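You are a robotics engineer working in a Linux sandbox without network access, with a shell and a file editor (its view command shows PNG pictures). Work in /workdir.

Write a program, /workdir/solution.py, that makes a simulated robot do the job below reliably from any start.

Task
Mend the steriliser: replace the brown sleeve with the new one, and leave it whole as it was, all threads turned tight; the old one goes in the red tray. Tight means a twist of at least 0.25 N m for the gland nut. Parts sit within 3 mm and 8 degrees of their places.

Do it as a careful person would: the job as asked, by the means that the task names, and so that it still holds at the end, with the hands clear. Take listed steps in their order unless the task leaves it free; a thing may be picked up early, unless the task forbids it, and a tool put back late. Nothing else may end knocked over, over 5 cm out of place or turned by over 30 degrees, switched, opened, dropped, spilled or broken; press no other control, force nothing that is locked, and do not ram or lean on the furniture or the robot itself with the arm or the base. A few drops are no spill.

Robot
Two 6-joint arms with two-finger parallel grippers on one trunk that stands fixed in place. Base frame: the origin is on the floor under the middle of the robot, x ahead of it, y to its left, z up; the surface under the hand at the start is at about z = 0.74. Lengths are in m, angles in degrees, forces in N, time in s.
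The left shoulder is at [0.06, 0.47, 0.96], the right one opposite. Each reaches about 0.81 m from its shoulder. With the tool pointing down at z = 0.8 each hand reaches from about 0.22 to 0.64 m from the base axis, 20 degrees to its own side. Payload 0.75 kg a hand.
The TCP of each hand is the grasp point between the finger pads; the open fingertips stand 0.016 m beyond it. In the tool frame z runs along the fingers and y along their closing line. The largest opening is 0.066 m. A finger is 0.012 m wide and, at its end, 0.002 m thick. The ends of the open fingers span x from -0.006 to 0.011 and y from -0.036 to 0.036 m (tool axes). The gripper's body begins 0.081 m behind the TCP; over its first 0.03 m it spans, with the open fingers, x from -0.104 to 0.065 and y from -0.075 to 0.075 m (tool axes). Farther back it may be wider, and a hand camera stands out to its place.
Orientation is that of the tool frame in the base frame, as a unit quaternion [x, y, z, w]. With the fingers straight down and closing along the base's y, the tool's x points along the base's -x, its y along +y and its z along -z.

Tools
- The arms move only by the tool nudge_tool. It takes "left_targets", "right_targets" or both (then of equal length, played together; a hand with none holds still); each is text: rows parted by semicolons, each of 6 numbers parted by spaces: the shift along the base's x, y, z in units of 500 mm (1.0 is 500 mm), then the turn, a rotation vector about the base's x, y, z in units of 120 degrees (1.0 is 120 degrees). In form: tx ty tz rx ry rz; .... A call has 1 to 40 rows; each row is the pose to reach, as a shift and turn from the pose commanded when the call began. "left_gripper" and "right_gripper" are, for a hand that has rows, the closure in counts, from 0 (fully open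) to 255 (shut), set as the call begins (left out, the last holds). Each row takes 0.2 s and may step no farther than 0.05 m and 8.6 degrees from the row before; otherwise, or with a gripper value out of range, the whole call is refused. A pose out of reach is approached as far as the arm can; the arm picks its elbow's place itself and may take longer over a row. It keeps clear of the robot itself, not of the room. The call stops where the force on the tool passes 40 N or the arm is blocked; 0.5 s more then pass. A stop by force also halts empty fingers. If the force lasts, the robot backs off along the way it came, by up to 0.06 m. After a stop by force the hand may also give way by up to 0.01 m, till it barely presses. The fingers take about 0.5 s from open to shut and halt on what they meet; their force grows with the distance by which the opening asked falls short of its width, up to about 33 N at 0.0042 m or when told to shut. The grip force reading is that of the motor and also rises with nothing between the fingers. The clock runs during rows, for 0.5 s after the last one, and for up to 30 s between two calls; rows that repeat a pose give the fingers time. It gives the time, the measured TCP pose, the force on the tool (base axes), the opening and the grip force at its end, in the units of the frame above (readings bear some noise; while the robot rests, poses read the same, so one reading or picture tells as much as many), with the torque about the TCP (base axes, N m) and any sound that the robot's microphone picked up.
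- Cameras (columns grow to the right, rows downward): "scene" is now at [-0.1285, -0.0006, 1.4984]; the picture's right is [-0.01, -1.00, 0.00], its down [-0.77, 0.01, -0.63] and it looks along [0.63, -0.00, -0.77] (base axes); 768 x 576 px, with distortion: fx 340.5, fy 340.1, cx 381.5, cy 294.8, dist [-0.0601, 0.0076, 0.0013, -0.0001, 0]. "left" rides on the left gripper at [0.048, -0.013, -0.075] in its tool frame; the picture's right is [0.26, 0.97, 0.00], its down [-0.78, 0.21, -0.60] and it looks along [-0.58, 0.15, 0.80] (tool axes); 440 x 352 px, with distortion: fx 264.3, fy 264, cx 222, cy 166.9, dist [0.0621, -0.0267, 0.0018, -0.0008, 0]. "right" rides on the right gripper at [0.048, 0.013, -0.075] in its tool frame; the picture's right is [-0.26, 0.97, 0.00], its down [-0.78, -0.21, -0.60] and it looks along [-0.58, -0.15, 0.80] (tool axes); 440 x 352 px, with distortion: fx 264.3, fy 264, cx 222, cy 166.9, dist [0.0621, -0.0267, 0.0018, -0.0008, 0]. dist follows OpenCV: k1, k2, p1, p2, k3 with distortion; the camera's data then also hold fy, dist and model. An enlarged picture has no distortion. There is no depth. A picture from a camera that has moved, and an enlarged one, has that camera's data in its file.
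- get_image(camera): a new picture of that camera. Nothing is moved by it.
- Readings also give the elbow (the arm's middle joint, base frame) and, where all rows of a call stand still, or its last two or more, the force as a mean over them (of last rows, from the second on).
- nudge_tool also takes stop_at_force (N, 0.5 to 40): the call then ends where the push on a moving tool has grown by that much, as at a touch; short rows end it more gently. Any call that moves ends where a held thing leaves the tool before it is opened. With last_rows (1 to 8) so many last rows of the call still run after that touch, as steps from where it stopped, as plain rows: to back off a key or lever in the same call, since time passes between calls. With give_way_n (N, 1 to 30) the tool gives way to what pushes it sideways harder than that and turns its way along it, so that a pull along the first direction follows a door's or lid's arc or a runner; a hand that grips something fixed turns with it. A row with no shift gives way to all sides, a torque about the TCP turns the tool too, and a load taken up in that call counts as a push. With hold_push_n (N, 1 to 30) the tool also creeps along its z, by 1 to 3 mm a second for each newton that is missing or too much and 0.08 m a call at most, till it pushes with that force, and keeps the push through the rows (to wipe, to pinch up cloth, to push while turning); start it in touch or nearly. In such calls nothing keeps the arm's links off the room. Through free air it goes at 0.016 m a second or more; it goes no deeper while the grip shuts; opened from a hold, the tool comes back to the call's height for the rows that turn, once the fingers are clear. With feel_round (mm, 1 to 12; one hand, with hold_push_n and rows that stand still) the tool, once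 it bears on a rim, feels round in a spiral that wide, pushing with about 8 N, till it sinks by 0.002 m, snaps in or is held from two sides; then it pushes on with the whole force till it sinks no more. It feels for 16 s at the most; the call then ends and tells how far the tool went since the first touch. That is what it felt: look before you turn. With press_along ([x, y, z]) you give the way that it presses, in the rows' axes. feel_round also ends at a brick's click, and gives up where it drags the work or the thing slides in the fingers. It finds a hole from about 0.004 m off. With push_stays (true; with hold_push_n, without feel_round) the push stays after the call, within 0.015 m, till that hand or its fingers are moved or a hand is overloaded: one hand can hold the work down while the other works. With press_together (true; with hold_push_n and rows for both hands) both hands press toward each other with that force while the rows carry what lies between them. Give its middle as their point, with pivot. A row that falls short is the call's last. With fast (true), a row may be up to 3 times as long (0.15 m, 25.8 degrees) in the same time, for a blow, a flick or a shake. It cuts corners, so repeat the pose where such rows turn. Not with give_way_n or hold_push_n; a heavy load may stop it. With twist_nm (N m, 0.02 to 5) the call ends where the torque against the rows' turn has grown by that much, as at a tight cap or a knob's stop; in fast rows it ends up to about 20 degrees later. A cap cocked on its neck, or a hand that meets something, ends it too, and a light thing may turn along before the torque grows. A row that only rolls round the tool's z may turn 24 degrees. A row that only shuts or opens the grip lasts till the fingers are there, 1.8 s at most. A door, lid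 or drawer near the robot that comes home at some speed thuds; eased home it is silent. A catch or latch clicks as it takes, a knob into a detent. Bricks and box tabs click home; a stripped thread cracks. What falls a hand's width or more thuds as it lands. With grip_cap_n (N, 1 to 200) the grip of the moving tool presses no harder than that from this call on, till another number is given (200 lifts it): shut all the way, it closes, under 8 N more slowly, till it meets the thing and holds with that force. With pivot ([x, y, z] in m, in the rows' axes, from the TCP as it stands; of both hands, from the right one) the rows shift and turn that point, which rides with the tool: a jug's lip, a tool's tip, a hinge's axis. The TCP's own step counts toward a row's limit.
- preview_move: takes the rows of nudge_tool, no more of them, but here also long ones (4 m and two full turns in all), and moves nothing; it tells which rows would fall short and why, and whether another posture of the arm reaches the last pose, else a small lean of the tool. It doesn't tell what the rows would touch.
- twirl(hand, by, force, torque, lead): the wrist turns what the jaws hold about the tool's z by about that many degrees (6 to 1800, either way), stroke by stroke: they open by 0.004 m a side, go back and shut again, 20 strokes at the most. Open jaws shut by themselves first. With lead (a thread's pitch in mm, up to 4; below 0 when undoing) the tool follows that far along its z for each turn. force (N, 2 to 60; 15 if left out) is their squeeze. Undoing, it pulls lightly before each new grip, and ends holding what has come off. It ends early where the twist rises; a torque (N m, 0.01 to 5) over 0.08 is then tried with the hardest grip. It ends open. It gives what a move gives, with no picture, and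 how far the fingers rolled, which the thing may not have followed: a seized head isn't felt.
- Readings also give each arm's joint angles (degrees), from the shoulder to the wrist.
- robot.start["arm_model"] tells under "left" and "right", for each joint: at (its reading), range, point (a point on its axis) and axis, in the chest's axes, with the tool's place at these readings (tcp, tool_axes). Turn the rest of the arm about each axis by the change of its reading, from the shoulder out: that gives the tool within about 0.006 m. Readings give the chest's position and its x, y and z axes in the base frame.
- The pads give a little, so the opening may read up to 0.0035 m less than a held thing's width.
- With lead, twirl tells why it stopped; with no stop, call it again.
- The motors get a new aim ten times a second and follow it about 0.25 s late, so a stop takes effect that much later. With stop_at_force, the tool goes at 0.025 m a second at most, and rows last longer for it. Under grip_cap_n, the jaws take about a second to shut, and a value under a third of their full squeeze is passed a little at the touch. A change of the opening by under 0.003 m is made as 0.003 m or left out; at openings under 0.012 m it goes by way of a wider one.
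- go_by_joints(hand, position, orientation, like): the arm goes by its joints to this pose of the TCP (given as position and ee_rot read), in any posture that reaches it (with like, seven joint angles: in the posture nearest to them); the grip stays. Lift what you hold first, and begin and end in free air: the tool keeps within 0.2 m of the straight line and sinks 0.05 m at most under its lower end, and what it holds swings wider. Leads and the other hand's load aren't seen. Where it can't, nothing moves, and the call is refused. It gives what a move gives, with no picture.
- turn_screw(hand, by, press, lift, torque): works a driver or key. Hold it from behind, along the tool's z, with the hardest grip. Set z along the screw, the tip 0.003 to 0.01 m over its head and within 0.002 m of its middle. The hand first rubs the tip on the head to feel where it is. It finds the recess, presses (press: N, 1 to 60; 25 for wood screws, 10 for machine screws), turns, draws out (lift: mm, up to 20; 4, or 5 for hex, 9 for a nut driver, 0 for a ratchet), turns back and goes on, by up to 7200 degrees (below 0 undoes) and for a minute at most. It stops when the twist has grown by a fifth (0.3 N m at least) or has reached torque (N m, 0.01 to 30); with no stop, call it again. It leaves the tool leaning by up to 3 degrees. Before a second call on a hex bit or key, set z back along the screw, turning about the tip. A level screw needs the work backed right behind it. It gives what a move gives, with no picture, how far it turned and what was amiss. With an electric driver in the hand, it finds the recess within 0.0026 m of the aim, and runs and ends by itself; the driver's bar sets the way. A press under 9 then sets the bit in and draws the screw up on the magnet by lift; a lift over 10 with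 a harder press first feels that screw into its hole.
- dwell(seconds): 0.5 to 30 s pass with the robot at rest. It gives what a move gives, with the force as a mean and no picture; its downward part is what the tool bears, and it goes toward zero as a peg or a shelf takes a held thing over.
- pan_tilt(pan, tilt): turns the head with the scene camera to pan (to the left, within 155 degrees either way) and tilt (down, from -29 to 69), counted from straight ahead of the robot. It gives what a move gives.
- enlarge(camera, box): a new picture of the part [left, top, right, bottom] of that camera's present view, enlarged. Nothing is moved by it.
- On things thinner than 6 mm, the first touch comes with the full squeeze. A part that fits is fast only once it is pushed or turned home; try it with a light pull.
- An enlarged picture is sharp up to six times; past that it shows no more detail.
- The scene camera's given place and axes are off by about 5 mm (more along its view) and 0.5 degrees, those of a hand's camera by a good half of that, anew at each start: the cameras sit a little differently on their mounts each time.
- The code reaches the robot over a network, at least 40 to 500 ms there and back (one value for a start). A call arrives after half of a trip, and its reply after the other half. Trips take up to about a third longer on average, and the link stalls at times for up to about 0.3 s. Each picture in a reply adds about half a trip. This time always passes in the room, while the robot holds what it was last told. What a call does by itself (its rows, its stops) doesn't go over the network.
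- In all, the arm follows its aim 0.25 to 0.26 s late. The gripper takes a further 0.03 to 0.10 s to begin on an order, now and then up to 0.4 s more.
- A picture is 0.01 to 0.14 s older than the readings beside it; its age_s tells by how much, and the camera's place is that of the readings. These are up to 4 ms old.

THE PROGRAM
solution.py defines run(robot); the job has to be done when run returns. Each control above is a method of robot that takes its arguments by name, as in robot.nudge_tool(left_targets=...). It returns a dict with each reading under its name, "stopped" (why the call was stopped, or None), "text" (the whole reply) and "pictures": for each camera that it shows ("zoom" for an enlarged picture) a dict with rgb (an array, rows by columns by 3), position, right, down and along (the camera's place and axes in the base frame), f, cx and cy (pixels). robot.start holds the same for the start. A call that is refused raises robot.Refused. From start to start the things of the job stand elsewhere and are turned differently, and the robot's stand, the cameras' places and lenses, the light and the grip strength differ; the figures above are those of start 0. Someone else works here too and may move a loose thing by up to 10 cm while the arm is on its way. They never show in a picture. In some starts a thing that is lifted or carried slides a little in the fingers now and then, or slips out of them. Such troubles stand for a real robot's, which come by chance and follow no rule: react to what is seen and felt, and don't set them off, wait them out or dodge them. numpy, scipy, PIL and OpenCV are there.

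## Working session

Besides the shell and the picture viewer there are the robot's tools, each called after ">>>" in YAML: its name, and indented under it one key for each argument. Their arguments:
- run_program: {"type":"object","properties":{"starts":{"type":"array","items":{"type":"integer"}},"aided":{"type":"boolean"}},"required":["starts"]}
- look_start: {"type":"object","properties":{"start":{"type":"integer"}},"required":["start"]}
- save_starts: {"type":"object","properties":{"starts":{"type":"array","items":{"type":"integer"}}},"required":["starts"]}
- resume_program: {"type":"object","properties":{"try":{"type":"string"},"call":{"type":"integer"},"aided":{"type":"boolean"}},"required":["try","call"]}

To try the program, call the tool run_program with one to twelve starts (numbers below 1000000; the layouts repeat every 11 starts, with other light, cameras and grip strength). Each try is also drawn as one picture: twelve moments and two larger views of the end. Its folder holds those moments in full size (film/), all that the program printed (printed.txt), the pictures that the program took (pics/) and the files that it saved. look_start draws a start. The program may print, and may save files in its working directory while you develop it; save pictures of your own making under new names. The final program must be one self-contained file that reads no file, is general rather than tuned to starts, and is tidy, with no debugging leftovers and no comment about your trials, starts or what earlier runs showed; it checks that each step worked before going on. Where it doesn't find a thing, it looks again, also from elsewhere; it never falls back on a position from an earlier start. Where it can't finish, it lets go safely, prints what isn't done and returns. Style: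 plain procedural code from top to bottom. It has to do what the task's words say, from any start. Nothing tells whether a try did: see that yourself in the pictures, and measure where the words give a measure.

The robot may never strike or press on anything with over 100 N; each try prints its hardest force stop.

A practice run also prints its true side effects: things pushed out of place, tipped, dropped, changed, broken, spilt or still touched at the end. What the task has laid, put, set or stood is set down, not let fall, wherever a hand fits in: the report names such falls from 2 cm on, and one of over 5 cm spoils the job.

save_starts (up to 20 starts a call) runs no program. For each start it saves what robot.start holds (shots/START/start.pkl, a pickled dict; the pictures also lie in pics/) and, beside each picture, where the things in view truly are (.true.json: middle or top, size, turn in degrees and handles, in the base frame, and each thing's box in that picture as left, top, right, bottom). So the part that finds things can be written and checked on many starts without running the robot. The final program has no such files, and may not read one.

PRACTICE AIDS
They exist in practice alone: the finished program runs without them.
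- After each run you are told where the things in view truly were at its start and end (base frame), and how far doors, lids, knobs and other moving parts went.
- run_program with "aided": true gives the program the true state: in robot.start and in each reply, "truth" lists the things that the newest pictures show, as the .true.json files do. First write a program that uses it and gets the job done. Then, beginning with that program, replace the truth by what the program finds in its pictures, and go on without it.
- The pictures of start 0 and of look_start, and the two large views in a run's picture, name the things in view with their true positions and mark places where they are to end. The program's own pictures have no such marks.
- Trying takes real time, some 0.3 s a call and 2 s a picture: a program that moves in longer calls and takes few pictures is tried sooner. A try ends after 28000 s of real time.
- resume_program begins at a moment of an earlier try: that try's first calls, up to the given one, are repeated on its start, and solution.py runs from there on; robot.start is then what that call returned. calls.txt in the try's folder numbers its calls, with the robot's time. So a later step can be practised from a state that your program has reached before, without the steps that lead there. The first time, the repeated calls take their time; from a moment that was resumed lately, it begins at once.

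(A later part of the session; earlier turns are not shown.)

```bash
cd /workdir && cat src/dbg.py dev/m21.py dev/m22.py lg.sh last.sh vm.py dev/lib.py dev/t15.py; ls runs | tail -20; ls runs/028_start24
```

```text
# ---- development hooks
import pickle, base64, zlib
np.set_printoptions(suppress=True, precision=2, linewidth=200)
D = dict(n=0, calls=0, views=[], out=None, truth=None, fits=0)
def say(*a):
    if D['out'] is None: D['out'] = open('out.txt', 'w')
    print(*[round(x, 4) if isinstance(x, float) else x for x in a], file=D['out'], flush=True)
def told(reply):
    D['calls'] += 1
    if reply.get('truth'): D['truth'] = reply['truth']
def acted(control, args, r):
    told(r)
    h = args.get('hand') or ('left' if 'left_targets' in args else 'right' if 'right_targets' in args else None)
    ex = [l[:330] for l in r['text'].split('\n') if l and not l.startswith(('left_', 'right_', 'chest', 'head pan', 'time:', 'left joints', 'right joints', 'truth'))]
    o = {k: v for k, v in args.items() if not k.endswith('_targets') and k not in ('hand', 'position', 'orientation', 'like')}
    if h: say('  #%d t%.0f %s %s' % (D['calls'], r['time'], control[:6], h[0]), o or '', 'p', (tool(h)[:3, 3] * 1000).round(1), 'F', r[h + '_ft_force'], 'Tz', r[h + '_torque'][2], 'o', r[h + '_opening'], r[h + '_grip_force'], *ex)
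    else: say('  #%d t%.0f %s' % (D['calls'], r['time'], control), o, *ex)
def keep(view):
    view['id'] = D['calls']; view['truth'] = D['truth']
    pickle.dump({k: v for k, v in view.items() if k != 'smooth'}, open('v%03d.pkl' % view['id'], 'wb'))
def overlay(things, view, T, blockers, k=2):
    im = cv2.resize(view['rgb'][..., ::-1], None, fx=k, fy=k, interpolation=cv2.INTER_CUBIC)
    for u in visible_edges(view, things, T, list(blockers))[1]:
        cv2.circle(im, tuple(np.round((u * k + (k - 1) / 2) * 8).astype(int)), 9, (0, 255, 0), -1, cv2.LINE_AA, 3)
    return im
def drawn(things, views, T, blockers, share):
    D['last'] = (things, views, T, blockers)
    if D.get('draw', True):
        for v in views:
            D['fits'] += 1
            cv2.imwrite('f%03d_%03d.jpg' % (v['id'], D['fits']), overlay(things, v, T, blockers), [1, 85])
def truth(*names):
    for t in D['truth'] or []:
        if t['name'] in names or not names and not any(w in t['name'] for w in ('box', 'sample', 'leaflet', 'board', 'scrap', 'tray')):
            say('      TRUE', t['name'], (np.array(t['centre']) - D.get('C', 0)) * 1000, t['size'], 'yaw', t['yaw'], 'tilt', t['tilt'], t['foot_top_z'])
def checkpoint(tag):
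    st = {k: ({a: b for a, b in v.items() if a != 'smooth'} if isinstance(k, tuple) else v) for k, v in S.items() if k != 'robot'}; st['reading'] = {k: v for k, v in S['reading'].items() if k not in ('pictures', 'truth', 'arm_model')}
    pickle.dump((st, D['calls'], D.get('C', 0)), open('ck_%s.pkl' % tag, 'wb')); say('CHECKPOINT', tag, D['calls'])
def restore(robot, blob):
    st, D['calls'], D['C'] = pickle.loads(zlib.decompress(base64.b64decode(blob)))
    S.clear(); S.update(st); S.update(robot=robot); take_reading(robot.start if 'left_position' in robot.start else st['reading'])
    for k in S:
        if isinstance(k, tuple) and k[0] == 'lens': S[k]['rgb'] = np.zeros(S[k]['rgb'], np.uint8)
def true_origin(robot):
    for t in robot.start.get('truth') or []:
        if t['name'] == 'lamp chamber': D['C'] = np.r_[t['centre'][:2], 0.75]
TN={'chamber':'lamp chamber','nut':'gland nut','lamp':'lamp tube','cover':'lamp cover','old sleeve':'brown sleeve','new sleeve':'new sleeve','tray':'red tray'}
def err(name,T):
    for t in D['truth'] or []:
        if t['name']==TN[name]:
            h={'chamber':.0725,'tray':.015}.get(name,SIZES[name][1]/2)
            return 'ERR %s tilt %.1f/%s'%(((carry(T,(0,0,h))-(np.array(t['centre'])-D.get('C',0)))*1000).round(1),tilt(T),t.get('tilt'))
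    return ''
def run(robot):
    true_origin(robot); D['draw']=False
    get_ready(robot); checkpoint('ready')
    locate('new sleeve'); checkpoint('s0')
    for i,(name,where,_) in enumerate(STEPS):
        say('=====',name,where); bring(name,where); checkpoint('s%d'%(i+1))
def run(robot):
    import re
    S.clear(); S.update(robot=robot, things={}, fast=set(), head=np.eye(4), board=np.eye(4))
    read_arm_models(robot.start)
    for hand in HANDS:
        anchor(hand); follow(hand, joint_path(hand, joints(hand), rest_posture(hand)))
    for h,ys in (('left',(0.3,0.22,0.15,0.08,0,-0.06)),('right',(0,-0.15,-0.25))):
        here=chain(h,S[h]['aim'])[0]
        for y in ys:
            for z in (0.76,0.8,0.9,1.0):
                xs=np.arange(0.29,0.09,-0.005)[:39]
                s=1 if h=='left' else -1
                steps=[gap(here,pose((x,y,z),pointing(-90*s,0))) for x in xs]
                try: t=robot.preview_move(**{h+'_targets':row_text(steps)})['text']
                except Exception as e: t=repr(e)
                m=re.search(r'rows? (\d+)',t)
                say(h,y,z,xs[int(m.group(1))-1] if m else None,t[:230].replace('\n',' | '))
# lg.sh RUN FROM_PATTERN N [width]
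r=$(ls -d /workdir/runs/$1* | tail -1); sed -n "/$2/,\$p" $r/out.txt | grep -v "^settle\|^plan\|^ \[" | sed "s/'grip_cap_n': 200//; s/nudge_ //; s/_gripper//" | head -${3:-60} | cut -c1-${4:-190}
r=$(ls -d /workdir/runs/* | tail -1); [ -n "$2" ] && r=$(ls -d /workdir/runs/$2* | tail -1); date; echo $r; cat $r/out.txt | cut -c1-${1:-230}; tail -12 $r/printed.txt
import sys,pickle,glob,cv2,numpy as np
from mont import mont
run=sorted(glob.glob(f'/workdir/runs/{sys.argv[1]}*'))[-1]; ims=[]
for i in sys.argv[4:]:
    v=pickle.load(open(f'{run}/v{int(i):03d}.pkl','rb')); im=(255*(v['rgb'][...,::-1]/255.)**.8).astype(np.uint8)
    if v['camera']!='scene': im=im[::-1,::-1].copy()
    cv2.putText(im,i,(5,25),0,.8,(0,255,255),2); ims.append(im)
mont(ims,int(sys.argv[2]),int(sys.argv[3]))
import glob,sys
exec(''.join(open(f).read() for f in sorted(glob.glob('/workdir/src/p[0-9]*.py')))+open('/workdir/src/dbg.py').read())
sys.path.insert(0,'/workdir')
from mont import mont
D['out']=sys.stdout; D['draw']=False
def keep(view): view['id']=0
def rdir(run): return sorted(glob.glob(f'/workdir/runs/{run}*'))[-1]
def lv(run,i):
    v=pickle.load(open(f'{rdir(run)}/v{i:03d}.pkl','rb')); v['smooth']=cv2.GaussianBlur(16*np.sqrt(v['rgb'].astype(np.float32)+4),(0,0),0.9); return v
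def lck(run,tag):
    st,c,D['C']=pickle.load(open(f'{rdir(run)}/ck_{tag}.pkl','rb')); S.clear(); S.update(st)
def lstart(s):
    st=pickle.load(open(f'/workdir/shots/{s}/start.pkl','rb')); S.clear(); S.update(reading=st,whole=True,head=np.eye(4),board=pose((0,0,-BOARD_HEIGHT))); read_arm_models(st); return st
exec(open('/workdir/dev/lib.py').read())
import time
for s in map(int,sys.argv[1:]):
    run='027_start%d'%s; lck(run,'ready'); v=lv(run,47); S['fast']=set()
    P=candidates(v,'new sleeve')[0]; note('new sleeve','board',P); print('=== layout',s%11,P[:3,3])
    say_=say; out=[]
    for name,where,_ in STEPS:
        t0=time.time(); say=lambda *a: out.append(a); st=plan(name,where); say=say_
        if st is None: print('NO PLAN',name,where); continue
        h=st['hand']; b=best_stance(h,name,places_for(name,where),st['grip'])
        print(*out[-1][1:6],'cost %.1f %.1f'%(st['cost'],b['cost']),np.degrees(st['high']).round(),np.degrees(b['high']).round(),b['place'][:3,3],'rise',round(st['rise'],3),round(b['rise'],3),'%.1fs'%(time.time()-t0))
        note(name,'chamber' if where=='chamber' else 'board',b['place'])
023_start2
024_start2
025_start2
026_start2
027_start11
027_start12
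027_start13
027_start14
027_start15
027_start16
027_start17
027_start18
027_start19
027_start20
027_start21
028_start22
028_start23
028_start24
028_start31
029_start31
calls.txt
ck_ready.pkl
ck_s0.pkl
ck_s1.pkl
ck_s2.pkl
ck_s3.pkl
ck_s4.pkl
ck_s5.pkl
ck_s6.pkl
ck_s7.pkl
ck_s8.pkl
film
film.png
out.txt
pics
printed.txt
solution.py
v006.pkl
v008.pkl
v009.pkl
v010.pkl
v012.pkl
v014.pkl
v016.pkl
v018.pkl
v020.pkl
v022.pkl
v024.pkl
v026.pkl
v029.pkl
v031.pkl
v033.pkl
v035.pkl
v037.pkl
v039.pkl
v041.pkl
v043.pkl
v046.pkl
v047.pkl
v049.pkl
v051.pkl
v052.pkl
v055.pkl
v057.pkl
v061.pkl
v062.pkl
v064.pkl
v065.pkl
v073.pkl
v074.pkl
v075.pkl
v076.pkl
v079.pkl
v081.pkl
v085.pkl
v086.pkl
v088.pkl
v089.pkl
v094.pkl
v095.pkl
v100.pkl
v101.pkl
v106.pkl
v107.pkl
v115.pkl
v116.pkl
v117.pkl
v118.pkl
v121.pkl
v123.pkl
v170.pkl
v171.pkl
v173.pkl
v174.pkl
v182.pkl
v183.pkl
v184.pkl
v185.pkl
v186.pkl
v189.pkl
v191.pkl
v198.pkl
v199.pkl
v202.pkl
v203.pkl
v212.pkl
v213.pkl
v214.pkl
v215.pkl
v216.pkl
v219.pkl
v221.pkl
v225.pkl
v226.pkl
v229.pkl
v230.pkl
v232.pkl
v233.pkl
v242.pkl
v243.pkl
v244.pkl
v245.pkl
v248.pkl
v250.pkl
v257.pkl
v258.pkl
v261.pkl
v262.pkl
v267.pkl
v268.pkl
v270.pkl
v271.pkl
v323.pkl
v324.pkl
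v325.pkl
v326.pkl
v329.pkl
v331.pkl
v335.pkl
v336.pkl
v339.pkl
v340.pkl
v342.pkl
v343.pkl
v352.pkl
v353.pkl
v354.pkl
v355.pkl
v358.pkl
v360.pkl
v367.pkl
v368.pkl
v371.pkl
v372.pkl
v377.pkl
v378.pkl
v387.pkl
v388.pkl
```

```bash
cd /workdir && cat runs/029*/out.txt | cut -c1-260 | head -80
```

```text
  #1 t1 go_by_ l  p [ 328.5  134.1 1058.2] F [-0.2, -1.1, 0.7] Tz -0.02 o 0.0659 0.1
  #2 t5 nudge_ l  p [ 267.9  441.  1099.3] F [0.6, -0.7, 1.9] Tz 0.01 o 0.0659 0.1
  #3 t6 go_by_ r  p [ 267.7 -112.4 1107.7] F [0.3, -0.3, 0.7] Tz 0.02 o 0.0659 0.1
  #4 t9 nudge_ r  p [ 268.5 -440.  1098.4] F [1.2, 1.9, 2.6] Tz -0.03 o 0.0659 0.0
left 0.3 0.76 0.25 left hand would fall short: row 9, 10, 11, 12, 13, 14, 15, 16, 17, 18, 19, 20, 21, 22, 23, 24, 25, 26, 27, 28, 29, 30, 31, 32, 33, 34, 35, 36, 37, 38, 39 (row 9: the arm would meet the robot's body; short by 0.003 m and 0.0 degree
left 0.3 0.8 0.23 left hand would fall short: row 13, 14, 15, 16, 17, 18, 19, 20, 21, 22, 23, 24, 25, 26, 27, 28, 29, 30, 31, 32, 33, 34, 35, 36, 37, 38, 39 (row 13: the arm would meet the robot's body; short by 0.005 m and 0.0 degrees; no clear po
left 0.3 0.9 None every row is in reach
left 0.3 1.0 None every row is in reach
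left 0.22 0.76 0.25 left hand would fall short: row 9, 10, 11, 12, 13, 14, 15, 16, 17, 18, 19, 20, 21, 22, 23, 24, 25, 26, 27, 28, 29, 30, 31, 32, 33, 34, 35, 36, 37, 38, 39 (row 9: the arm would meet the robot's body; short by 0.003 m and 0.0 degree
left 0.22 0.8 0.23 left hand would fall short: row 13, 14, 15, 16, 17, 18, 19, 20, 21, 22, 23, 24, 25, 26, 27, 28, 29, 30, 31, 32, 33, 34, 35, 36, 37, 38, 39 (row 13: the arm would meet the robot's body; short by 0.005 m and 0.0 degrees; no clear po
left 0.22 0.9 None every row is in reach
left 0.22 1.0 None every row is in reach
left 0.15 0.76 0.25 left hand would fall short: row 9, 10, 11, 12, 13, 14, 15, 16, 17, 18, 19, 20, 21, 22, 23, 24, 25, 26, 27, 28, 29, 30, 31, 32, 33, 34, 35, 36, 37, 38, 39 (row 9: the arm would meet the robot's body; short by 0.003 m and 0.0 degree
left 0.15 0.8 0.23 left hand would fall short: row 13, 14, 15, 16, 17, 18, 19, 20, 21, 22, 23, 24, 25, 26, 27, 28, 29, 30, 31, 32, 33, 34, 35, 36, 37, 38, 39 (row 13: the arm would meet the robot's body; short by 0.005 m and 0.0 degrees; no clear po
left 0.15 0.9 None every row is in reach
left 0.15 1.0 None every row is in reach
left 0.08 0.76 0.25 left hand would fall short: row 9, 10, 11, 12, 13, 14, 15, 16, 17, 18, 19, 20, 21, 22, 23, 24, 25, 26, 27, 28, 29, 30, 31, 32, 33, 34, 35, 36, 37, 38, 39 (row 9: the arm would meet the robot's body; short by 0.003 m and 0.0 degree
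left 0.08 0.8 0.23 left hand would fall short: row 13, 14, 15, 16, 17, 18, 19, 20, 21, 22, 23, 24, 25, 26, 27, 28, 29, 30, 31, 32, 33, 34, 35, 36, 37, 38, 39 (row 13: the arm would meet the robot's body; short by 0.005 m and 0.0 degrees; no clear po
left 0.08 0.9 None every row is in reach
left 0.08 1.0 None every row is in reach
left 0 0.76 0.245 left hand would fall short: row 10, 11, 12, 13, 14, 15, 16, 17, 18, 19, 20, 21, 22, 23, 24, 25, 26, 27, 28, 29, 30, 31, 32, 33, 34, 35, 36, 37, 38, 39 (row 10: the arm would meet the robot's body; short by 0.007 m and 0.0 degrees;
left 0 0.8 0.23 left hand would fall short: row 13, 14, 15, 16, 17, 18, 19, 20, 21, 22, 23, 24, 25, 26, 27, 28, 29, 30, 31, 32, 33, 34, 35, 36, 37, 38, 39 (row 13: the arm would meet the robot's body; short by 0.005 m and 0.0 degrees; no clear po
left 0 0.9 None every row is in reach
left 0 1.0 None every row is in reach
left -0.06 0.76 0.245 left hand would fall short: row 10, 11, 12, 13, 14, 15, 16, 17, 18, 19, 20, 21, 22, 23, 24, 25, 26, 27, 28, 29, 30, 31, 32, 33, 34, 35, 36, 37, 38, 39 (row 10: the arm would meet the robot's body; short by 0.008 m and 0.0 degrees;
left -0.06 0.8 0.23 left hand would fall short: row 13, 14, 15, 16, 17, 18, 19, 20, 21, 22, 23, 24, 25, 26, 27, 28, 29, 30, 31, 32, 33, 34, 35, 36, 37, 38, 39 (row 13: the arm would meet the robot's body; short by 0.005 m and 0.0 degrees; no clear po
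left -0.06 0.9 None every row is in reach
left -0.06 1.0 0.29 left hand would fall short: row 1, 2, 3, 4, 5, 6, 7, 8, 9, 10, 11, 12 (row 1: the arm is stretched; short by 0.023 m and 4.0 degrees; another posture of the arm reaches the last pose)
right 0 0.76 0.245 right hand would fall short: row 10, 11, 12, 13, 14, 15, 16, 17, 18, 19, 20, 21, 22, 23, 24, 25, 26, 27, 28, 29, 30, 31, 32, 33, 34, 35, 36, 37, 38, 39 (row 10: the arm would meet the robot's body; short by 0.007 m and 0.0 degrees
right 0 0.8 0.23 right hand would fall short: row 13, 14, 15, 16, 17, 18, 19, 20, 21, 22, 23, 24, 25, 26, 27, 28, 29, 30, 31, 32, 33, 34, 35, 36, 37, 38, 39 (row 13: the arm would meet the robot's body; short by 0.005 m and 0.0 degrees; no clear p
right 0 0.9 None every row is in reach
right 0 1.0 None every row is in reach
right -0.15 0.76 0.25 right hand would fall short: row 9, 10, 11, 12, 13, 14, 15, 16, 17, 18, 19, 20, 21, 22, 23, 24, 25, 26, 27, 28, 29, 30, 31, 32, 33, 34, 35, 36, 37, 38, 39 (row 9: the arm would meet the robot's body; short by 0.003 m and 0.0 degre
right -0.15 0.8 0.23 right hand would fall short: row 13, 14, 15, 16, 17, 18, 19, 20, 21, 22, 23, 24, 25, 26, 27, 28, 29, 30, 31, 32, 33, 34, 35, 36, 37, 38, 39 (row 13: the arm would meet the robot's body; short by 0.005 m and 0.0 degrees; no clear p
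right -0.15 0.9 None every row is in reach
right -0.15 1.0 None every row is in reach
right -0.25 0.76 0.25 right hand would fall short: row 9, 10, 11, 12, 13, 14, 15, 16, 17, 18, 19, 20, 21, 22, 23, 24, 25, 26, 27, 28, 29, 30, 31, 32, 33, 34, 35, 36, 37, 38, 39 (row 9: the arm would meet the robot's body; short by 0.003 m and 0.0 degre
right -0.25 0.8 0.23 right hand would fall short: row 13, 14, 15, 16, 17, 18, 19, 20, 21, 22, 23, 24, 25, 26, 27, 28, 29, 30, 31, 32, 33, 34, 35, 36, 37, 38, 39 (row 13: the arm would meet the robot's body; short by 0.005 m and 0.0 degrees; no clear p
right -0.25 0.9 None every row is in reach
right -0.25 1.0 None every row is in reach
```

View /workdir/runs/028_start24/film.png

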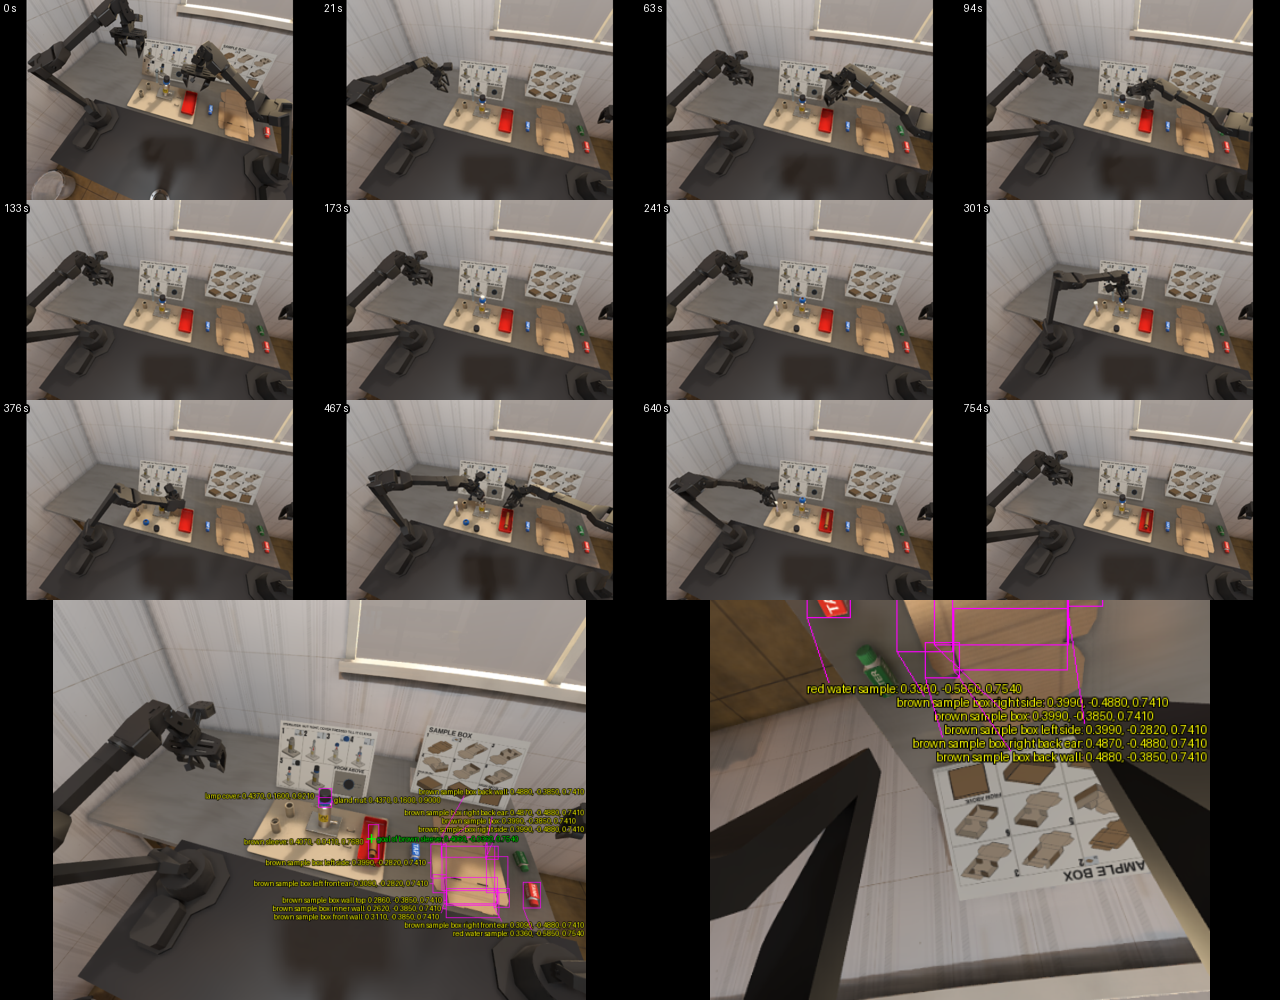

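```bash
cd /workdir && sh lg.sh 028_start24 "===== nut aside" 75 170
```

```text
===== nut aside
match chamber [117] 0.74 moved [ 0.06  0.03 -0.09  0.    0.01  0.  ] 
match nut [118] 0.7 moved [-0.33 -0.41  0.37 -0.38  0.24 -0.  ] ERR [ 0.3  0.2 -0.1] tilt 0.4/0
confirm nut 0.6983 1.0
  #119 t241 l {'left': 7, } p [-154.   284.4  357.6] F [-0.2, -0.3, -0.4] Tz 0.02 o 0.0645 0.2
travel left 1 0.0158 13
  #120 t245 l  p [ -0.5  -0.6 209.6] F [-3.1, 1.7, -0.7] Tz 0.01 o 0.0645 0.0
match chamber [121] 0.52 moved [-0.15 -0.9   0.49 -0.2  -0.21 -0.32] ERR [ 0.1 -0.1  0.5] tilt 0.3/0
  #122 t248 l  p [  0.    0.3 176.1] F [3.1, -2.5, 2.3] Tz -0.03 o 0.0645 0.0
match chamber [123] 0.57 moved [-0.33 -0.59  0.52 -0.13 -0.17 -0.27] ERR [-0.   0.2  0.6] tilt 0.2/0
  #124 t251 l  p [ -0.4   0.7 156. ] F [2.6, -1.0, 0.3] Tz -0.02 o 0.0645 0.2
  #125 t253 l  p [ -1.    0.6 154.6] F [-1.6, 1.2, 0.2] Tz 0.03 o 0.0645 0.1
  #126 t253 l  p [ -1.1   0.5 154.5] F [-2.3, 1.0, 0.2] Tz -0.02 o 0.0645 0.1
  #127 t256 l {'left': 255, } p [ -1.4   0.1 154.5] F [-2.9, 3.5, 0.1] Tz -0.01 o 0.045 30.0
  #128 t257 l  p [ -1.4   0.1 154.5] F [-2.0, 1.3, -4.4] Tz 0.0 o 0.045 30.2
  #129 t259 l  p [ -0.8  -0.6 155.7] F [-1.0, -0.5, -7.2] Tz -0.02 o 0.045 29.7
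  #130 t261 l  p [ -0.6   0.5 156.2] F [-3.1, 2.6, -1.2] Tz -0.02 o 0.0446 30.0
  #131 t262 l  p [ -1.2   0.8 156.4] F [-4.2, 2.5, -3.4] Tz -0.08 o 0.0446 30.2
  #132 t263 l  p [ -1.1   0.8 156.5] F [-5.9, 3.6, -7.2] Tz 0.05 o 0.0446 29.8
  #133 t265 l {'left': 7, } p [ -0.9   1.2 156.5] F [-0.3, -0.7, -0.4] Tz -0.02 o 0.0635 0.0
  #134 t267 l  p [ -0.3   0.5 156.6] F [-4.1, 2.1, -2.6] Tz -0.03 o 0.0635 0.1
  #135 t269 l  p [ -0.2   0.4 157. ] F [-1.0, 1.1, -1.4] Tz -0.02 o 0.0635 0.0
  #136 t270 l  p [  0.    0.4 158.3] F [-2.5, 2.2, -1.0] Tz 0.02 o 0.0635 0.0
  #137 t272 l  p [ -0.5  -0.1 155.6] F [-1.7, 1.7, 0.2] Tz 0.01 o 0.0635 0.2
  #138 t274 l {'left': 255, } p [ -0.6  -0.3 155.5] F [-1.6, 2.0, 0.8] Tz 0.03 o 0.045 30.1
  #139 t275 l  p [ -0.7  -0.4 155.5] F [-2.9, 2.4, -10.4] Tz 0.01 o 0.045 29.7
  #140 t277 l  p [ -0.9  -0.  156.2] F [-2.9, 2.7, -1.3] Tz -0.03 o 0.045 30.0
  #141 t279 l  p [ -1.   -0.3 157.1] F [-3.9, 3.3, -5.1] Tz -0.07 o 0.045 29.9
  #142 t280 l  p [ -0.8  -0.3 157.4] F [-3.3, 2.7, -3.9] Tz -0.03 o 0.045 30.0
  #143 t281 l  p [ -0.8  -0.2 157.5] F [-2.0, 2.5, -5.9] Tz 0.07 o 0.045 30.2
  #144 t283 l {'left': 7, } p [ -0.4   0.  157.2] F [1.7, -0.6, 0.3] Tz -0.01 o 0.0639 0.1
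  #145 t285 l  p [ -0.4  -0.9 158.5] F [-1.5, 1.6, -0.9] Tz 0.01 o 0.0639 0.0
  #146 t287 l  p [ -0.3  -1.3 159.1] F [-2.0, 1.7, -0.8] Tz 0.0 o 0.0639 0.1
  #147 t288 l  p [ -0.2  -1.4 159.1] F [1.1, -1.2, 0.0] Tz -0.01 o 0.0639 0.1
  #148 t289 l  p [  0.    0.4 156.1] F [0.2, -1.0, -0.4] Tz 0.02 o 0.0639 0.0
  #149 t291 l  p [ -0.1  -0.3 157.7] F [-1.3, 2.1, -1.2] Tz -0.02 o 0.0639 0.0
  #150 t293 l {'left': 255, } p [ -0.6  -0.3 157.9] F [0.2, 0.4, 0.4] Tz -0.04 o 0.045 29.4
  #151 t294 l  p [ -0.7   0.1 157.6] F [-2.0, 1.3, -9.2] Tz -0.01 o 0.045 30.1
  #152 t296 l  p [ -1.7   0.9 158.7] F [-2.3, 3.3, 0.3] Tz -0.06 o 0.045 29.9
  #153 t298 l  p [ -1.6   0.1 159.6] F [-2.5, 1.5, 0.0] Tz 0.0 o 0.045 30.1
  #154 t299 l  p [ -1.3   0.1 159.9] F [-3.3, 3.1, -8.1] Tz -0.04 o 0.045 30.0
  #155 t300 l  p [ -1.4   0.1 160. ] F [1.2, -0.5, -5.7] Tz -0.04 o 0.045 30.1
  #156 t303 l {'left': 7, } p [ -0.8   0.7 160. ] F [0.5, -1.3, 0.5] Tz -0.02 o 0.0639 0.0
  #157 t305 l  p [ -0.9  -0.5 160.8] F [0.4, 0.7, -0.9] Tz -0.01 o 0.0639 0.0
  #158 t306 l  p [ -1.   -0.9 161.1] F [0.8, 0.4, -0.1] Tz 0.04 o 0.0639 0.0
  #159 t308 l  p [ -1.2  -0.8 161.2] F [0.1, -0.8, -0.2] Tz 0.04 o 0.0639 0.1
  #160 t309 l  p [ -0.8   0.6 159. ] F [3.6, -3.2, 0.2] Tz -0.01 o 0.0639 0.2
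  #161 t310 l  p [ -0.8  -0.8 158.2] F [2.2, -1.0, -0.4] Tz 0.02 o 0.0639 0.2
  #162 t312 l  p [ -0.9   0.3 158. ] F [3.9, -3.7, 0.4] Tz -0.01 o 0.0639 0.1
  #163 t314 l {'left': 255, } p [ -1.    0.2 158.1] F [1.2, -1.0, -0.2] Tz 0.0 o 0.0443 30.2
  #164 t315 l  p [ -1.1   0.1 158.1] F [-0.2, -0.1, -8.7] Tz 0.0 o 0.0443 29.3
  #165 t317 l  p [ -1.5   1.1 160.1] F [-1.8, 2.2, 1.2] Tz -0.03 o 0.0443 30.0
  #166 t319 l  p [ -1.1   0.9 162.2] F [0.6, -0.5, -2.7] Tz 0.0 o 0.0443 29.7
  #167 t320 l  p [ -1.1   0.4 162.7] F [-0.7, 0.4, -2.0] Tz 0.01 o 0.0443 30.0
  #168 t322 l  p [ -0.8   0.5 168.6] F [-0.6, 0.2, -3.6] Tz 0.01 o 0.0443 29.9
pull 5.9658 [-0.6  0.2 -3.6]
  #169 t324 l  p [ -0.9   0.6 193.7] F [-1.7, 0.7, -1.2] Tz -0.02 o 0.0443 29.9
match nut [170, 171] 0.6 moved [ 0.58  0.86  1.58 -0.81 -0.54  0.  ] ERR [-0.5 -0.3 -0.2] tilt 0.8/1
travel left 30 0.0013 32
  #172 t338 l  p [-124.5   88.7   48.2] F [0.7, -1.2, -0.8] Tz 0.03 o 0.0443 29.6
match nut [173, 174] 0.57 moved [ 1.2   1.75 -1.05  0.43  0.86 -0.  ] ERR [ 0.8  0.6 -0.7] tilt 0.5/2
  #175 t341 l  p [-126.8   89.3   30. ] F [0.5, -0.6, -0.5] Tz -0.02 o 0.0443 29.8
  #176 t342 l  p [-127.7   89.7   17. ] F [-0.5, 1.2, 15.5] Tz 0.03 o 0.0443 29.9
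lower 0.0689
  #177 t344 l  p [-127.7   89.6   17.1] F [-1.9, 1.4, 12.6] Tz 0.03 o 0.0443 29.8
  #178 t345 l  p [-129.    90.3   16.9] F [1.9, -0.7, -2.5] Tz -0.04 o 0.0443 29.4
  #179 t346 l {'left': 7, } p [-129.1   90.3   16.8] F [2.2, -3.7, -0.4] Tz 0.03 o 0.0642 0.1
  #180 t349 l  p [-129.9   89.4   78.4] F [0.3, -0.8, -1.9] Tz 0.05 o 0.0642 0.1
travel left 3 0.0026 15
  #181 t353 l  p [-155.1  283.9  357.1] F [-0.9, -0.8, -2.6] Tz -0.01 o 0.0642 0.1
match chamber [182] 0.74 moved [-0.81  1.03 -0.   -0.01  0.02  0.47] 
match nut [183] 0.57 moved [-2.31  0.3  -0.47  0.37  0.77  1.9 ] ERR [-0.1  0.2 -0.5] tilt 0.9/0
confirm nut 0.5705 1.0
CHECKPOINT s3 183
===== old sleeve tray
```

```bash
cd /workdir && sh lg.sh 028_start22 "===== nut aside" 22 170; echo; grep -n "^plan" runs/028_start22/out.txt | cut -c1-160; grep "^settle" runs/028_start22/out.txt | head -24 | cut -c1-170
```

```text
===== nut aside
match chamber [109] 0.79 moved [ 0.08  0.   -0.12  0.01  0.    0.  ] 
match nut [110] 0.71 moved [-0.32 -0.08 -0.02  0.04  0.21  0.  ] ERR [ 0.3  0.2 -0.6] tilt 0.3/0
confirm nut 0.7052 1.0
  #111 t230 r {'right': 7, } p [-161.4 -393.   357.3] F [-0.5, 0.0, -0.3] Tz -0.02 o 0.0645 0.1
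travel right 1 0.0146 16
  #112 t235 r  p [ -1.2   0.8 202.9] F [-5.8, -6.1, -3.2] Tz -0.02 o 0.0645 0.1
match chamber [113] 0.51 moved [-1.28 -1.67 -0.42 -0.24  0.04  0.12] ERR [-0.7 -1.  -0.5] tilt 0.2/0
  #114 t237 r  p [  0.2   0.1 175.7] F [-0.7, -1.0, -0.7] Tz 0.0 o 0.0645 0.0
match chamber [115] 0.52 moved [-1.63 -1.69 -0.41 -0.25  0.05  0.12] ERR [-1.  -1.  -0.5] tilt 0.2/0
  #116 t240 r  p [ -1.2  -2.3 145.2] F [4.9, 4.6, 0.1] Tz 0.01 o 0.0645 0.0
  #117 t241 r  p [ -1.7  -1.2 153.2] F [-1.1, -1.5, -2.1] Tz -0.03 o 0.0645 0.2
  #118 t243 r  p [ -0.7   0.4 158.8] F [3.6, 3.8, 1.0] Tz 0.02 o 0.0645 0.0
  #119 t244 r  p [ -1.    0.4 159.1] F [-4.1, -3.7, -1.5] Tz -0.01 o 0.0645 0.1
  #120 t245 r  p [ -1.5  -1.3 151.7] F [2.9, 2.5, -1.1] Tz 0.0 o 0.0645 0.1
  #121 t247 r {'right': 255, } p [ -1.6  -1.2 151.7] F [5.6, 5.1, 0.5] Tz 0.0 o 0.0447 33.1
  #122 t249 r  p [ -1.8  -1.4 151.8] F [-1.3, -2.5, -1.4] Tz 0.0 o 0.0447 33.0
  #123 t250 r  p [ -3.7   0.3 151. ] F [-5.6, -3.8, 0.3] Tz 0.52 o 0.0444 31.9
  #124 t252 r  p [ -4.1   0.  150.2] F [-0.4, -0.4, 1.1] Tz 0.4 o 0.0447 33.5
  #125 t253 r  p [ -4.1   0.2 150. ] F [3.0, 2.4, 1.2] Tz 0.42 o 0.0447 32.9
  #126 t254 r  p [ -4.4  -0.1 150. ] F [-0.8, -0.9, -1.2] Tz 0.01 o 0.0447 33.3
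  #127 t256 r {'right': 7, } p [ -3.1   0.9 153.8] F [3.5, 4.4, 0.7] Tz 0.01 o 0.0645 0.1

95:plan cover aside right 10 0 2.4525 0.7464 [47.06 40.79 45.87  3.96 85.38  8.3 ]
133:plan lamp aside left 40 0 2.5986 1.4873 [ 52.8   32.63  49.33   5.84  59.16 -22.22]
134:plan lamp aside right 40 0 1.6427 1.5883 [ 55.5   19.05  70.32 -23.7   59.59  44.17]
178:plan nut aside right 0 0 4.6438 0.8624 [46.86 46.71 38.74  4.61 91.76 -2.  ]
250:plan nut aside right 0 0 4.2802 0.4987 [37.18 49.88 32.77  4.93 98.49  4.52]
293:plan nut aside right 0 0 3.961 0.1796 [30.87 43.16 45.31  4.85 92.92  0.97]
settle right [ 0.36 -1.05  2.9 ] [ 0.01 -0.18  0.11] [-0.11 -1.53 -0.57  0.08  0.13 -0.05] 1.0329
settle right [0.3  1.59 3.01] [ 0.35 -0.43  0.27] [-0.06 -1.63 -0.65  0.04  0.04 -0.13] 1.1127
settle right [-1.61 -0.85 -1.63] [-0.33  0.19 -0.27] [ 0.   -1.68 -0.42 -0.03  0.05  0.07] 1.1507
settle right [ 0.23 -0.   -1.22] [-0.03  0.02 -0.  ] [-0.06 -1.36 -0.33  0.06 -0.08 -0.06] 1.2157
settle right [ 0.97 -0.15  1.03] [ 0.18  0.11 -0.02] [ 0.02 -1.27 -0.34 -0.19 -0.11  0.14] 1.004
settle right [ 0.53 -0.16  0.76] [ 0.13 -0.11 -0.06] [ 0.   -1.3  -0.33 -0.26 -0.15  0.21] 1.004
settle right [-0.83  1.44  0.42] [0.16 0.16 0.15] [-0.04 -1.55 -0.39 -0.06 -0.14  0.06] 1.0505
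settle right [ 0.36  0.65 -0.55] [-0.02 -0.28  0.12] [ 0.01 -1.52 -0.36 -0.23 -0.25  0.11] 1.0737
settle right [ 0.16  0.78 -0.46] [ 0.05 -0.05  0.35] [-0.01 -1.48 -0.36 -0.08 -0.36 -0.14] 1.1028
settle right [0.08 1.41 8.26] [ 0.58 -0.41 -0.13] [ 0.01 -1.7  -0.54  0.05  0.14  0.01] 0.9932
settle right [0.51 0.37 0.26] [-0.07 -0.11 -0.25] [ 0.02 -1.58 -0.8  -0.01  0.26  0.14] 0.8967
settle right [-0.19 -1.27 -5.65] [-0.25 -0.12  0.  ] [ 0.02 -1.58 -0.8  -0.01  0.26  0.14] 0.8967
settle right [0.22 0.44 1.71] [ 0.27 -0.23 -0.2 ] [ 0.03 -1.73 -0.67 -0.01  0.11  0.25] 1.0189
settle right [ 0.56 -1.7   1.47] [ 0.24 -0.12  0.  ] [ 0.03 -1.73 -0.67 -0.01  0.11  0.25] 1.0189
settle right [ 0.26 -0.14  1.79] [ 0.12 -0.13  0.07] [ 0.01 -1.84 -0.63 -0.02  0.1   0.2 ] 1.1048
settle right [-1.48 -0.56 -1.36] [-0.06  0.06  0.  ] [ 0.01 -1.84 -0.63 -0.02  0.1   0.2 ] 1.1048
settle right [ 1.04  0.11 -2.47] [-0.05  0.06 -0.05] [-0.02 -1.63 -0.8  -0.02  0.09  0.19] 0.937
settle right [-1.38 -1.21 -6.9 ] [-0.65  0.5   0.1 ] [ 0.   -1.47 -0.44 -0.04 -0.01  0.16] 1.0649
settle right [  6.55 -13.01  -5.05] [-1.49  0.41  0.  ] [-0.01 -1.54 -0.61  0.04  0.08  0.13] 1.0094
settle right [ 8.59 -8.95 -6.3 ] [-0.83 -0.15 -1.16] [-0.51 -1.44 -0.2  -0.3  -0.17  0.19] 0.9289
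settle right [ 8.06 -8.26 -6.29] [-0.94 -0.18 -0.7 ] [-0.96 -1.25  0.05 -0.67 -0.31  0.07] 1.0791
settle right [ 1.96  1.29 12.37] [ 0.58 -0.84 -0.37] [-0.04 -1.8  -0.56  0.08  0.18  0.04] 1.1432
settle right [ 0.04  0.04 -1.01] [-0.05 -0.05  0.21] [-0.03 -1.79 -0.48  0.05  0.09 -0.05] 1.1372
settle right [-1.23 -0.81 -4.77] [-0.64  0.17  0.  ] [-0.03 -1.79 -0.48  0.05  0.09 -0.05] 1.1372
```

```bash
cd /workdir && sh lg.sh 028_start24 "===== nut chamber" 80 150 | tail -62
```

```text
  #259 t504 l  p [  0.2  -2.1 177.4] F [-4.1, 2.6, -2.3] Tz 0.0 o 0.045 30.2
travel right 1 0.0124 18
  #260 t509 r  p [  47.1 -167.5  207.3] F [3.3, 2.1, 1.9] Tz 0.02 o 0.066 0.0
match chamber [262] 0.5 moved [-0.88  1.74  0.57  0.22  0.01  0.  ] ERR [-0.6  1.7  0.4] tilt 0.3/0
match nut [261, 262] 0.76 moved [ 2.01  0.42  0.41  0.83 -3.29  0.  ] ERR [ 1.5  0.7 -0.8] tilt 2.6/2
  #263 t512 l  p [ -1.7  -0.4 195.7] F [-2.4, 2.5, -2.6] Tz -0.02 o 0.045 30.2
  #264 t514 l  p [ -1.1  -0.  187.8] F [-4.0, 3.6, -2.0] Tz -0.01 o 0.045 30.3
  #265 t515 l  p [ -0.5  -0.5 194.3] F [2.1, -1.3, -0.8] Tz 0.01 o 0.045 29.4
  #266 t516 l  p [ -1.9   1.5 194.8] F [0.6, -0.7, -0.9] Tz 0.0 o 0.045 29.9
match chamber [268] 0.57 moved [-0.71  1.81  0.4   0.19 -0.11  0.  ] ERR [-0.5  1.8  0.2] tilt 0.2/0
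match nut [267, 268] 0.69 moved [ 0.05  0.58  0.38  0.55  0.04 -0.01] ERR [ 1.6  0.6 -0.3] tilt 0.8/1
line up nut [ 0.95 -1.55 -0.4  -0.73 -0.22  0.  ]
  #269 t519 l  p [ -1.4  -0.3 194.2] F [3.8, -3.5, 0.6] Tz 0.0 o 0.045 30.3
match chamber [271] 0.56 moved [-0.72  1.7   0.41  0.16 -0.09  0.  ] ERR [-0.5  1.8  0.2] tilt 0.2/0
match nut [270, 271] 0.71 moved [ 0.27 -0.08 -0.1   0.17  0.14 -0.01] ERR [ 1.3  0.7 -1. ] tilt 0.2/1
line up nut [ 0.18  0.59  0.3  -0.02 -0.12  0.  ]
  #272 t523 l  p [ -0.7   0.  160.8] F [2.0, -1.1, 10.4] Tz 0.03 o 0.045 29.8
lower 0.2931
  #273 t524 l  p [ -0.7   0.  160.7] F [0.8, -1.5, 11.7] Tz 0.02 o 0.045 30.0
  #274 t526 l  p [ -0.9  -0.1 160.8] F [-3.3, 1.7, -3.9] Tz 0.01 o 0.045 29.6
  #275 t527 l {'left': 7, } p [ -1.1   0.1 160.9] F [1.6, -1.4, 0.9] Tz -0.01 o 0.0639 0.1
  #276 t529 l  p [ -0.7   0.6 160.9] F [1.2, -1.1, 0.3] Tz -0.01 o 0.0639 0.0
  #277 t531 l  p [  0.7   1.2 159.8] F [4.9, -3.0, 0.8] Tz 0.03 o 0.0639 0.1
  #278 t533 l {'left': 255, } p [ -0.9  -0.1 159.4] F [0.6, -1.6, -1.1] Tz 0.0 o 0.0443 30.3
  #279 t534 l  p [ -0.5   0.2 159.3] F [0.9, -0.3, 10.4] Tz -0.02 o 0.0443 29.8
  #280 t540 l {'twist_nm': 0.12} p [ -0.8   0.3 158.6] F [-3.5, 1.4, 6.9] Tz 0.06 o 0.0443 30.3
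  #281 t544 l {'twist_nm': 0.12} p [ -0.2  -0.  157.7] F [-3.2, 2.5, 4.6] Tz 0.06 o 0.0443 30.2
  #282 t545 l {'twist_nm': 0.12} p [ -0.2  -0.1 157.6] F [-2.9, 2.8, 4.7] Tz 0.02 o 0.0443 30.6
screw 319.3634 [0.02]
  #283 t546 l  p [ -0.3  -0.1 157.6] F [-1.4, 0.6, -0.4] Tz 0.02 o 0.0443 29.8
  #284 t548 l {'left': 7, } p [  0.   -0.3 157.5] F [1.3, -1.7, 0.0] Tz 0.0 o 0.0642 0.0
  #285 t549 l  p [  0.3  -0.3 158.3] F [1.2, -1.5, 0.8] Tz 0.03 o 0.0642 0.1
  #286 t551 l  p [  0.1   0.5 158.4] F [-3.3, 2.7, -0.8] Tz 0.02 o 0.0642 0.0
  #287 t552 l  p [  0.2   0.4 158.5] F [-0.9, 1.1, 0.1] Tz -0.01 o 0.0642 0.1
  #288 t554 l {'left': 255, } p [ -0.5  -0.2 158.7] F [-1.0, 0.7, 1.0] Tz 0.02 o 0.0443 30.1
  #289 t556 l  p [ -0.5  -0.2 158.8] F [-1.7, 1.0, 5.8] Tz -0.04 o 0.0443 30.0
  #290 t560 l {'twist_nm': 0.12} p [ -0.8   0.3 157.9] F [-1.0, 1.5, 9.8] Tz 0.06 o 0.0443 30.3
  #291 t564 l {'twist_nm': 0.12} p [  0.    0.1 157.2] F [-1.3, 0.9, 3.2] Tz 0.07 o 0.0443 30.3
  #292 t565 l {'twist_nm': 0.12} p [  0.  -0. 157.] F [0.1, -0.9, 5.8] Tz 0.05 o 0.0443 30.2
screw 638.7256 [0.05]
  #293 t566 l  p [ -0.1  -0.1 157.1] F [-2.5, 0.8, 0.2] Tz 0.04 o 0.0443 30.0
  #294 t568 l {'left': 7, } p [  0.2   0.5 157.3] F [-2.3, 1.8, -0.9] Tz -0.04 o 0.0645 0.0
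  #295 t569 l  p [  0.   -0.1 157.5] F [1.6, -2.2, 0.9] Tz 0.0 o 0.0645 0.0
  #296 t571 l  p [ -0.4   0.5 157.6] F [-2.5, 2.1, -1.2] Tz -0.03 o 0.0645 0.1
  #297 t572 l  p [ -0.3   0.1 157.8] F [-2.3, 1.7, -1.8] Tz 0.0 o 0.0645 0.1
  #298 t574 l  p [  1.4   1.9 157.7] F [1.6, -0.8, 1.3] Tz 0.01 o 0.0645 0.0
  #299 t575 l  p [ -0.1   1.4 155.6] F [3.3, -2.5, 1.3] Tz -0.02 o 0.0645 0.1
  #300 t577 l {'left': 255, } p [ -0.4   0.7 155.2] F [-0.4, 0.5, 1.1] Tz 0.02 o 0.045 30.0
  #301 t578 l  p [ -0.3   0.6 155.3] F [-4.6, 4.3, 6.9] Tz -0.01 o 0.045 29.9
  #302 t584 l {'twist_nm': 0.12} p [  0.3  -0.1 154.5] F [-1.2, 0.0, 5.8] Tz 0.05 o 0.045 30.3
  #303 t588 l {'twist_nm': 0.12} p [ -0.8   0.1 153.4] F [1.6, -1.4, 9.2] Tz 0.08 o 0.045 29.6
  #304 t589 l {'twist_nm': 0.12} p [ -0.8   0.3 153.2] F [1.7, -1.5, 9.7] Tz 0.07 o 0.045 30.2
screw 958.0061 [0.07]
  #305 t590 l  p [ -1.    0.3 153.3] F [-2.4, 1.3, -6.7] Tz -0.03 o 0.045 30.4
  #306 t592 l {'left': 7, } p [ -0.7   0.7 153.3] F [0.0, -0.5, 0.2] Tz 0.03 o 0.0639 0.0
  #307 t594 l  p [ -1.7   0.1 153.6] F [-2.4, 1.6, -0.5] Tz 0.0 o 0.0639 0.0
  #308 t596 l  p [ -0.7   0.2 153.7] F [-1.2, 1.2, -0.4] Tz 0.03 o 0.0639 0.0
  #309 t597 l  p [ -1.1   0.2 153.8] F [-1.1, 2.1, -0.7] Tz -0.03 o 0.0639 0.1
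  #310 t598 l  p [  0.2   1.2 153.3] F [0.6, -0.4, -0.5] Tz 0.0 o 0.0639 0.0
  #311 t600 l {'left': 255, } p [ -0.5   0.6 153.4] F [3.2, -3.6, 0.6] Tz 0.0 o 0.045 30.4
  #312 t602 l  p [ -0.3   0.5 153.5] F [-3.1, 3.3, 6.7] Tz -0.02 o 0.045 30.3
  #313 t607 l {'twist_nm': 0.12} p [  0.6   0.1 152.5] F [-0.4, -1.1, -0.2] Tz -0.17 o 0.045 29.9 stopped in row 17 (left hand): the torque grew by th
```

```bash
cd /workdir && grep -n "out of reach\|stopped" runs/028_start31/out.txt | head -3 | cut -c1-520; tail -3 runs/028_start31/printed.txt | cut -c1-300; echo; grep -n "out of reach\|stopped" runs/028_start23/out.txt | head -3 | cut -c1-520; tail -2 runs/028_start23/printed.txt | cut -c1-300; echo; sh lg.sh 028_start24 "#313" 12 420
```

```text
115:  #68 t166 nudge_ r  p [-161.5   29.7   55.3] F [0.3, -1.9, 0.9] Tz 0.0 o 0.0405 31.9 right hand out of reach, approached as far as the arm can: row 2 (row 2: the arm would meet the robot's body; short by 0.01 m and 0.0 degrees)
118:  #70 t168 nudge_ r  p [-161.5   30.2   55.3] F [-0.4, -0.3, 0.1] Tz -0.01 o 0.0405 31.7 right hand out of reach, approached as far as the arm can: row 1 (row 1: the arm would meet the robot's body; short by 0.015 m and 1.0 degrees)
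121:  #72 t170 nudge_ r  p [-160.2   32.9   54.8] F [0.5, 0.8, 1.8] Tz -0.05 o 0.0405 31.8 right hand out of reach, approached as far as the arm can: row 1 (row 1: the arm would meet the robot's body; short by 0.021 m and 1.0 degrees)
Refused: it found no way there; nothing moved

115:  #68 t168 nudge_ l  p [-158.6    0.7   37.8] F [1.3, 4.2, 2.4] Tz -0.01 o 0.0406 31.9 left hand out of reach, approached as far as the arm can: row 2 (row 2: the arm would meet the robot's body; short by 0.004 m and 1.0 degrees)
118:  #70 t170 nudge_ l  p [-158.4    0.5   37.6] F [-0.4, 4.6, 1.7] Tz -0.03 o 0.0406 31.8 left hand out of reach, approached as far as the arm can: row 1 (row 1: the arm would meet the robot's body; short by 0.004 m and 1.0 degrees)
120:  #72 t172 nudge_ l  p [-158.2    0.2   37.3] F [1.4, 0.7, 1.8] Tz -0.04 o 0.0406 31.9 left hand out of reach, approached as far as the arm can: row 1 (row 1: the arm would meet the robot's body; short by 0.01 m and 1.0 degrees)
Refused: it found no way there; nothing moved

  #313 t607 l {'twist_nm': 0.12} p [  0.6   0.1 152.5] F [-0.4, -1.1, -0.2] Tz -0.17 o 0.045 29.9 stopped in row 17 (left hand): the torque grew by the amount asked; the commanded pose is now the measured one
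  #314 t608 go_by_ l  p [  0.6   0.1 152.5] F [1.2, -1.7, 0.4] Tz 0.08 o 0.045 30.2
  #315 t609 l  p [  0.6   0.1 152.5] F [1.1, -1.5, -0.1] Tz 0.21 o 0.045 29.8
  #316 t610 l  p [  0.6   0.1 152.5] F [1.7, -1.8, 0.2] Tz 0.29 o 0.045 30.1
  #317 t610 l  p [  0.6   0.1 152.5] F [0.3, -1.7, 0.3] Tz 0.36 o 0.045 29.6
screw 1098.2131 [0.08, 0.21, 0.29, 0.36]
  #318 t612 l  p [  0.5  -0.  152.5] F [0.6, 1.1, -0.6] Tz 0.01 o 0.045 29.7
  #319 t613 l {'left': 7, } p [  0.7  -1.3 153.3] F [-2.3, 1.8, -1.1] Tz 0.0 o 0.0639 0.2
  #320 t616 l  p [  0.9  -1.3 214.5] F [-1.6, 3.7, -2.0] Tz 0.01 o 0.0639 0.1
travel left 1 0.004 13
  #321 t620 l  p [-156.   283.1  360. ] F [2.1, -0.2, 2.7] Tz 0.0 o 0.0639 0.2
travel right 1 0.1092 18
```

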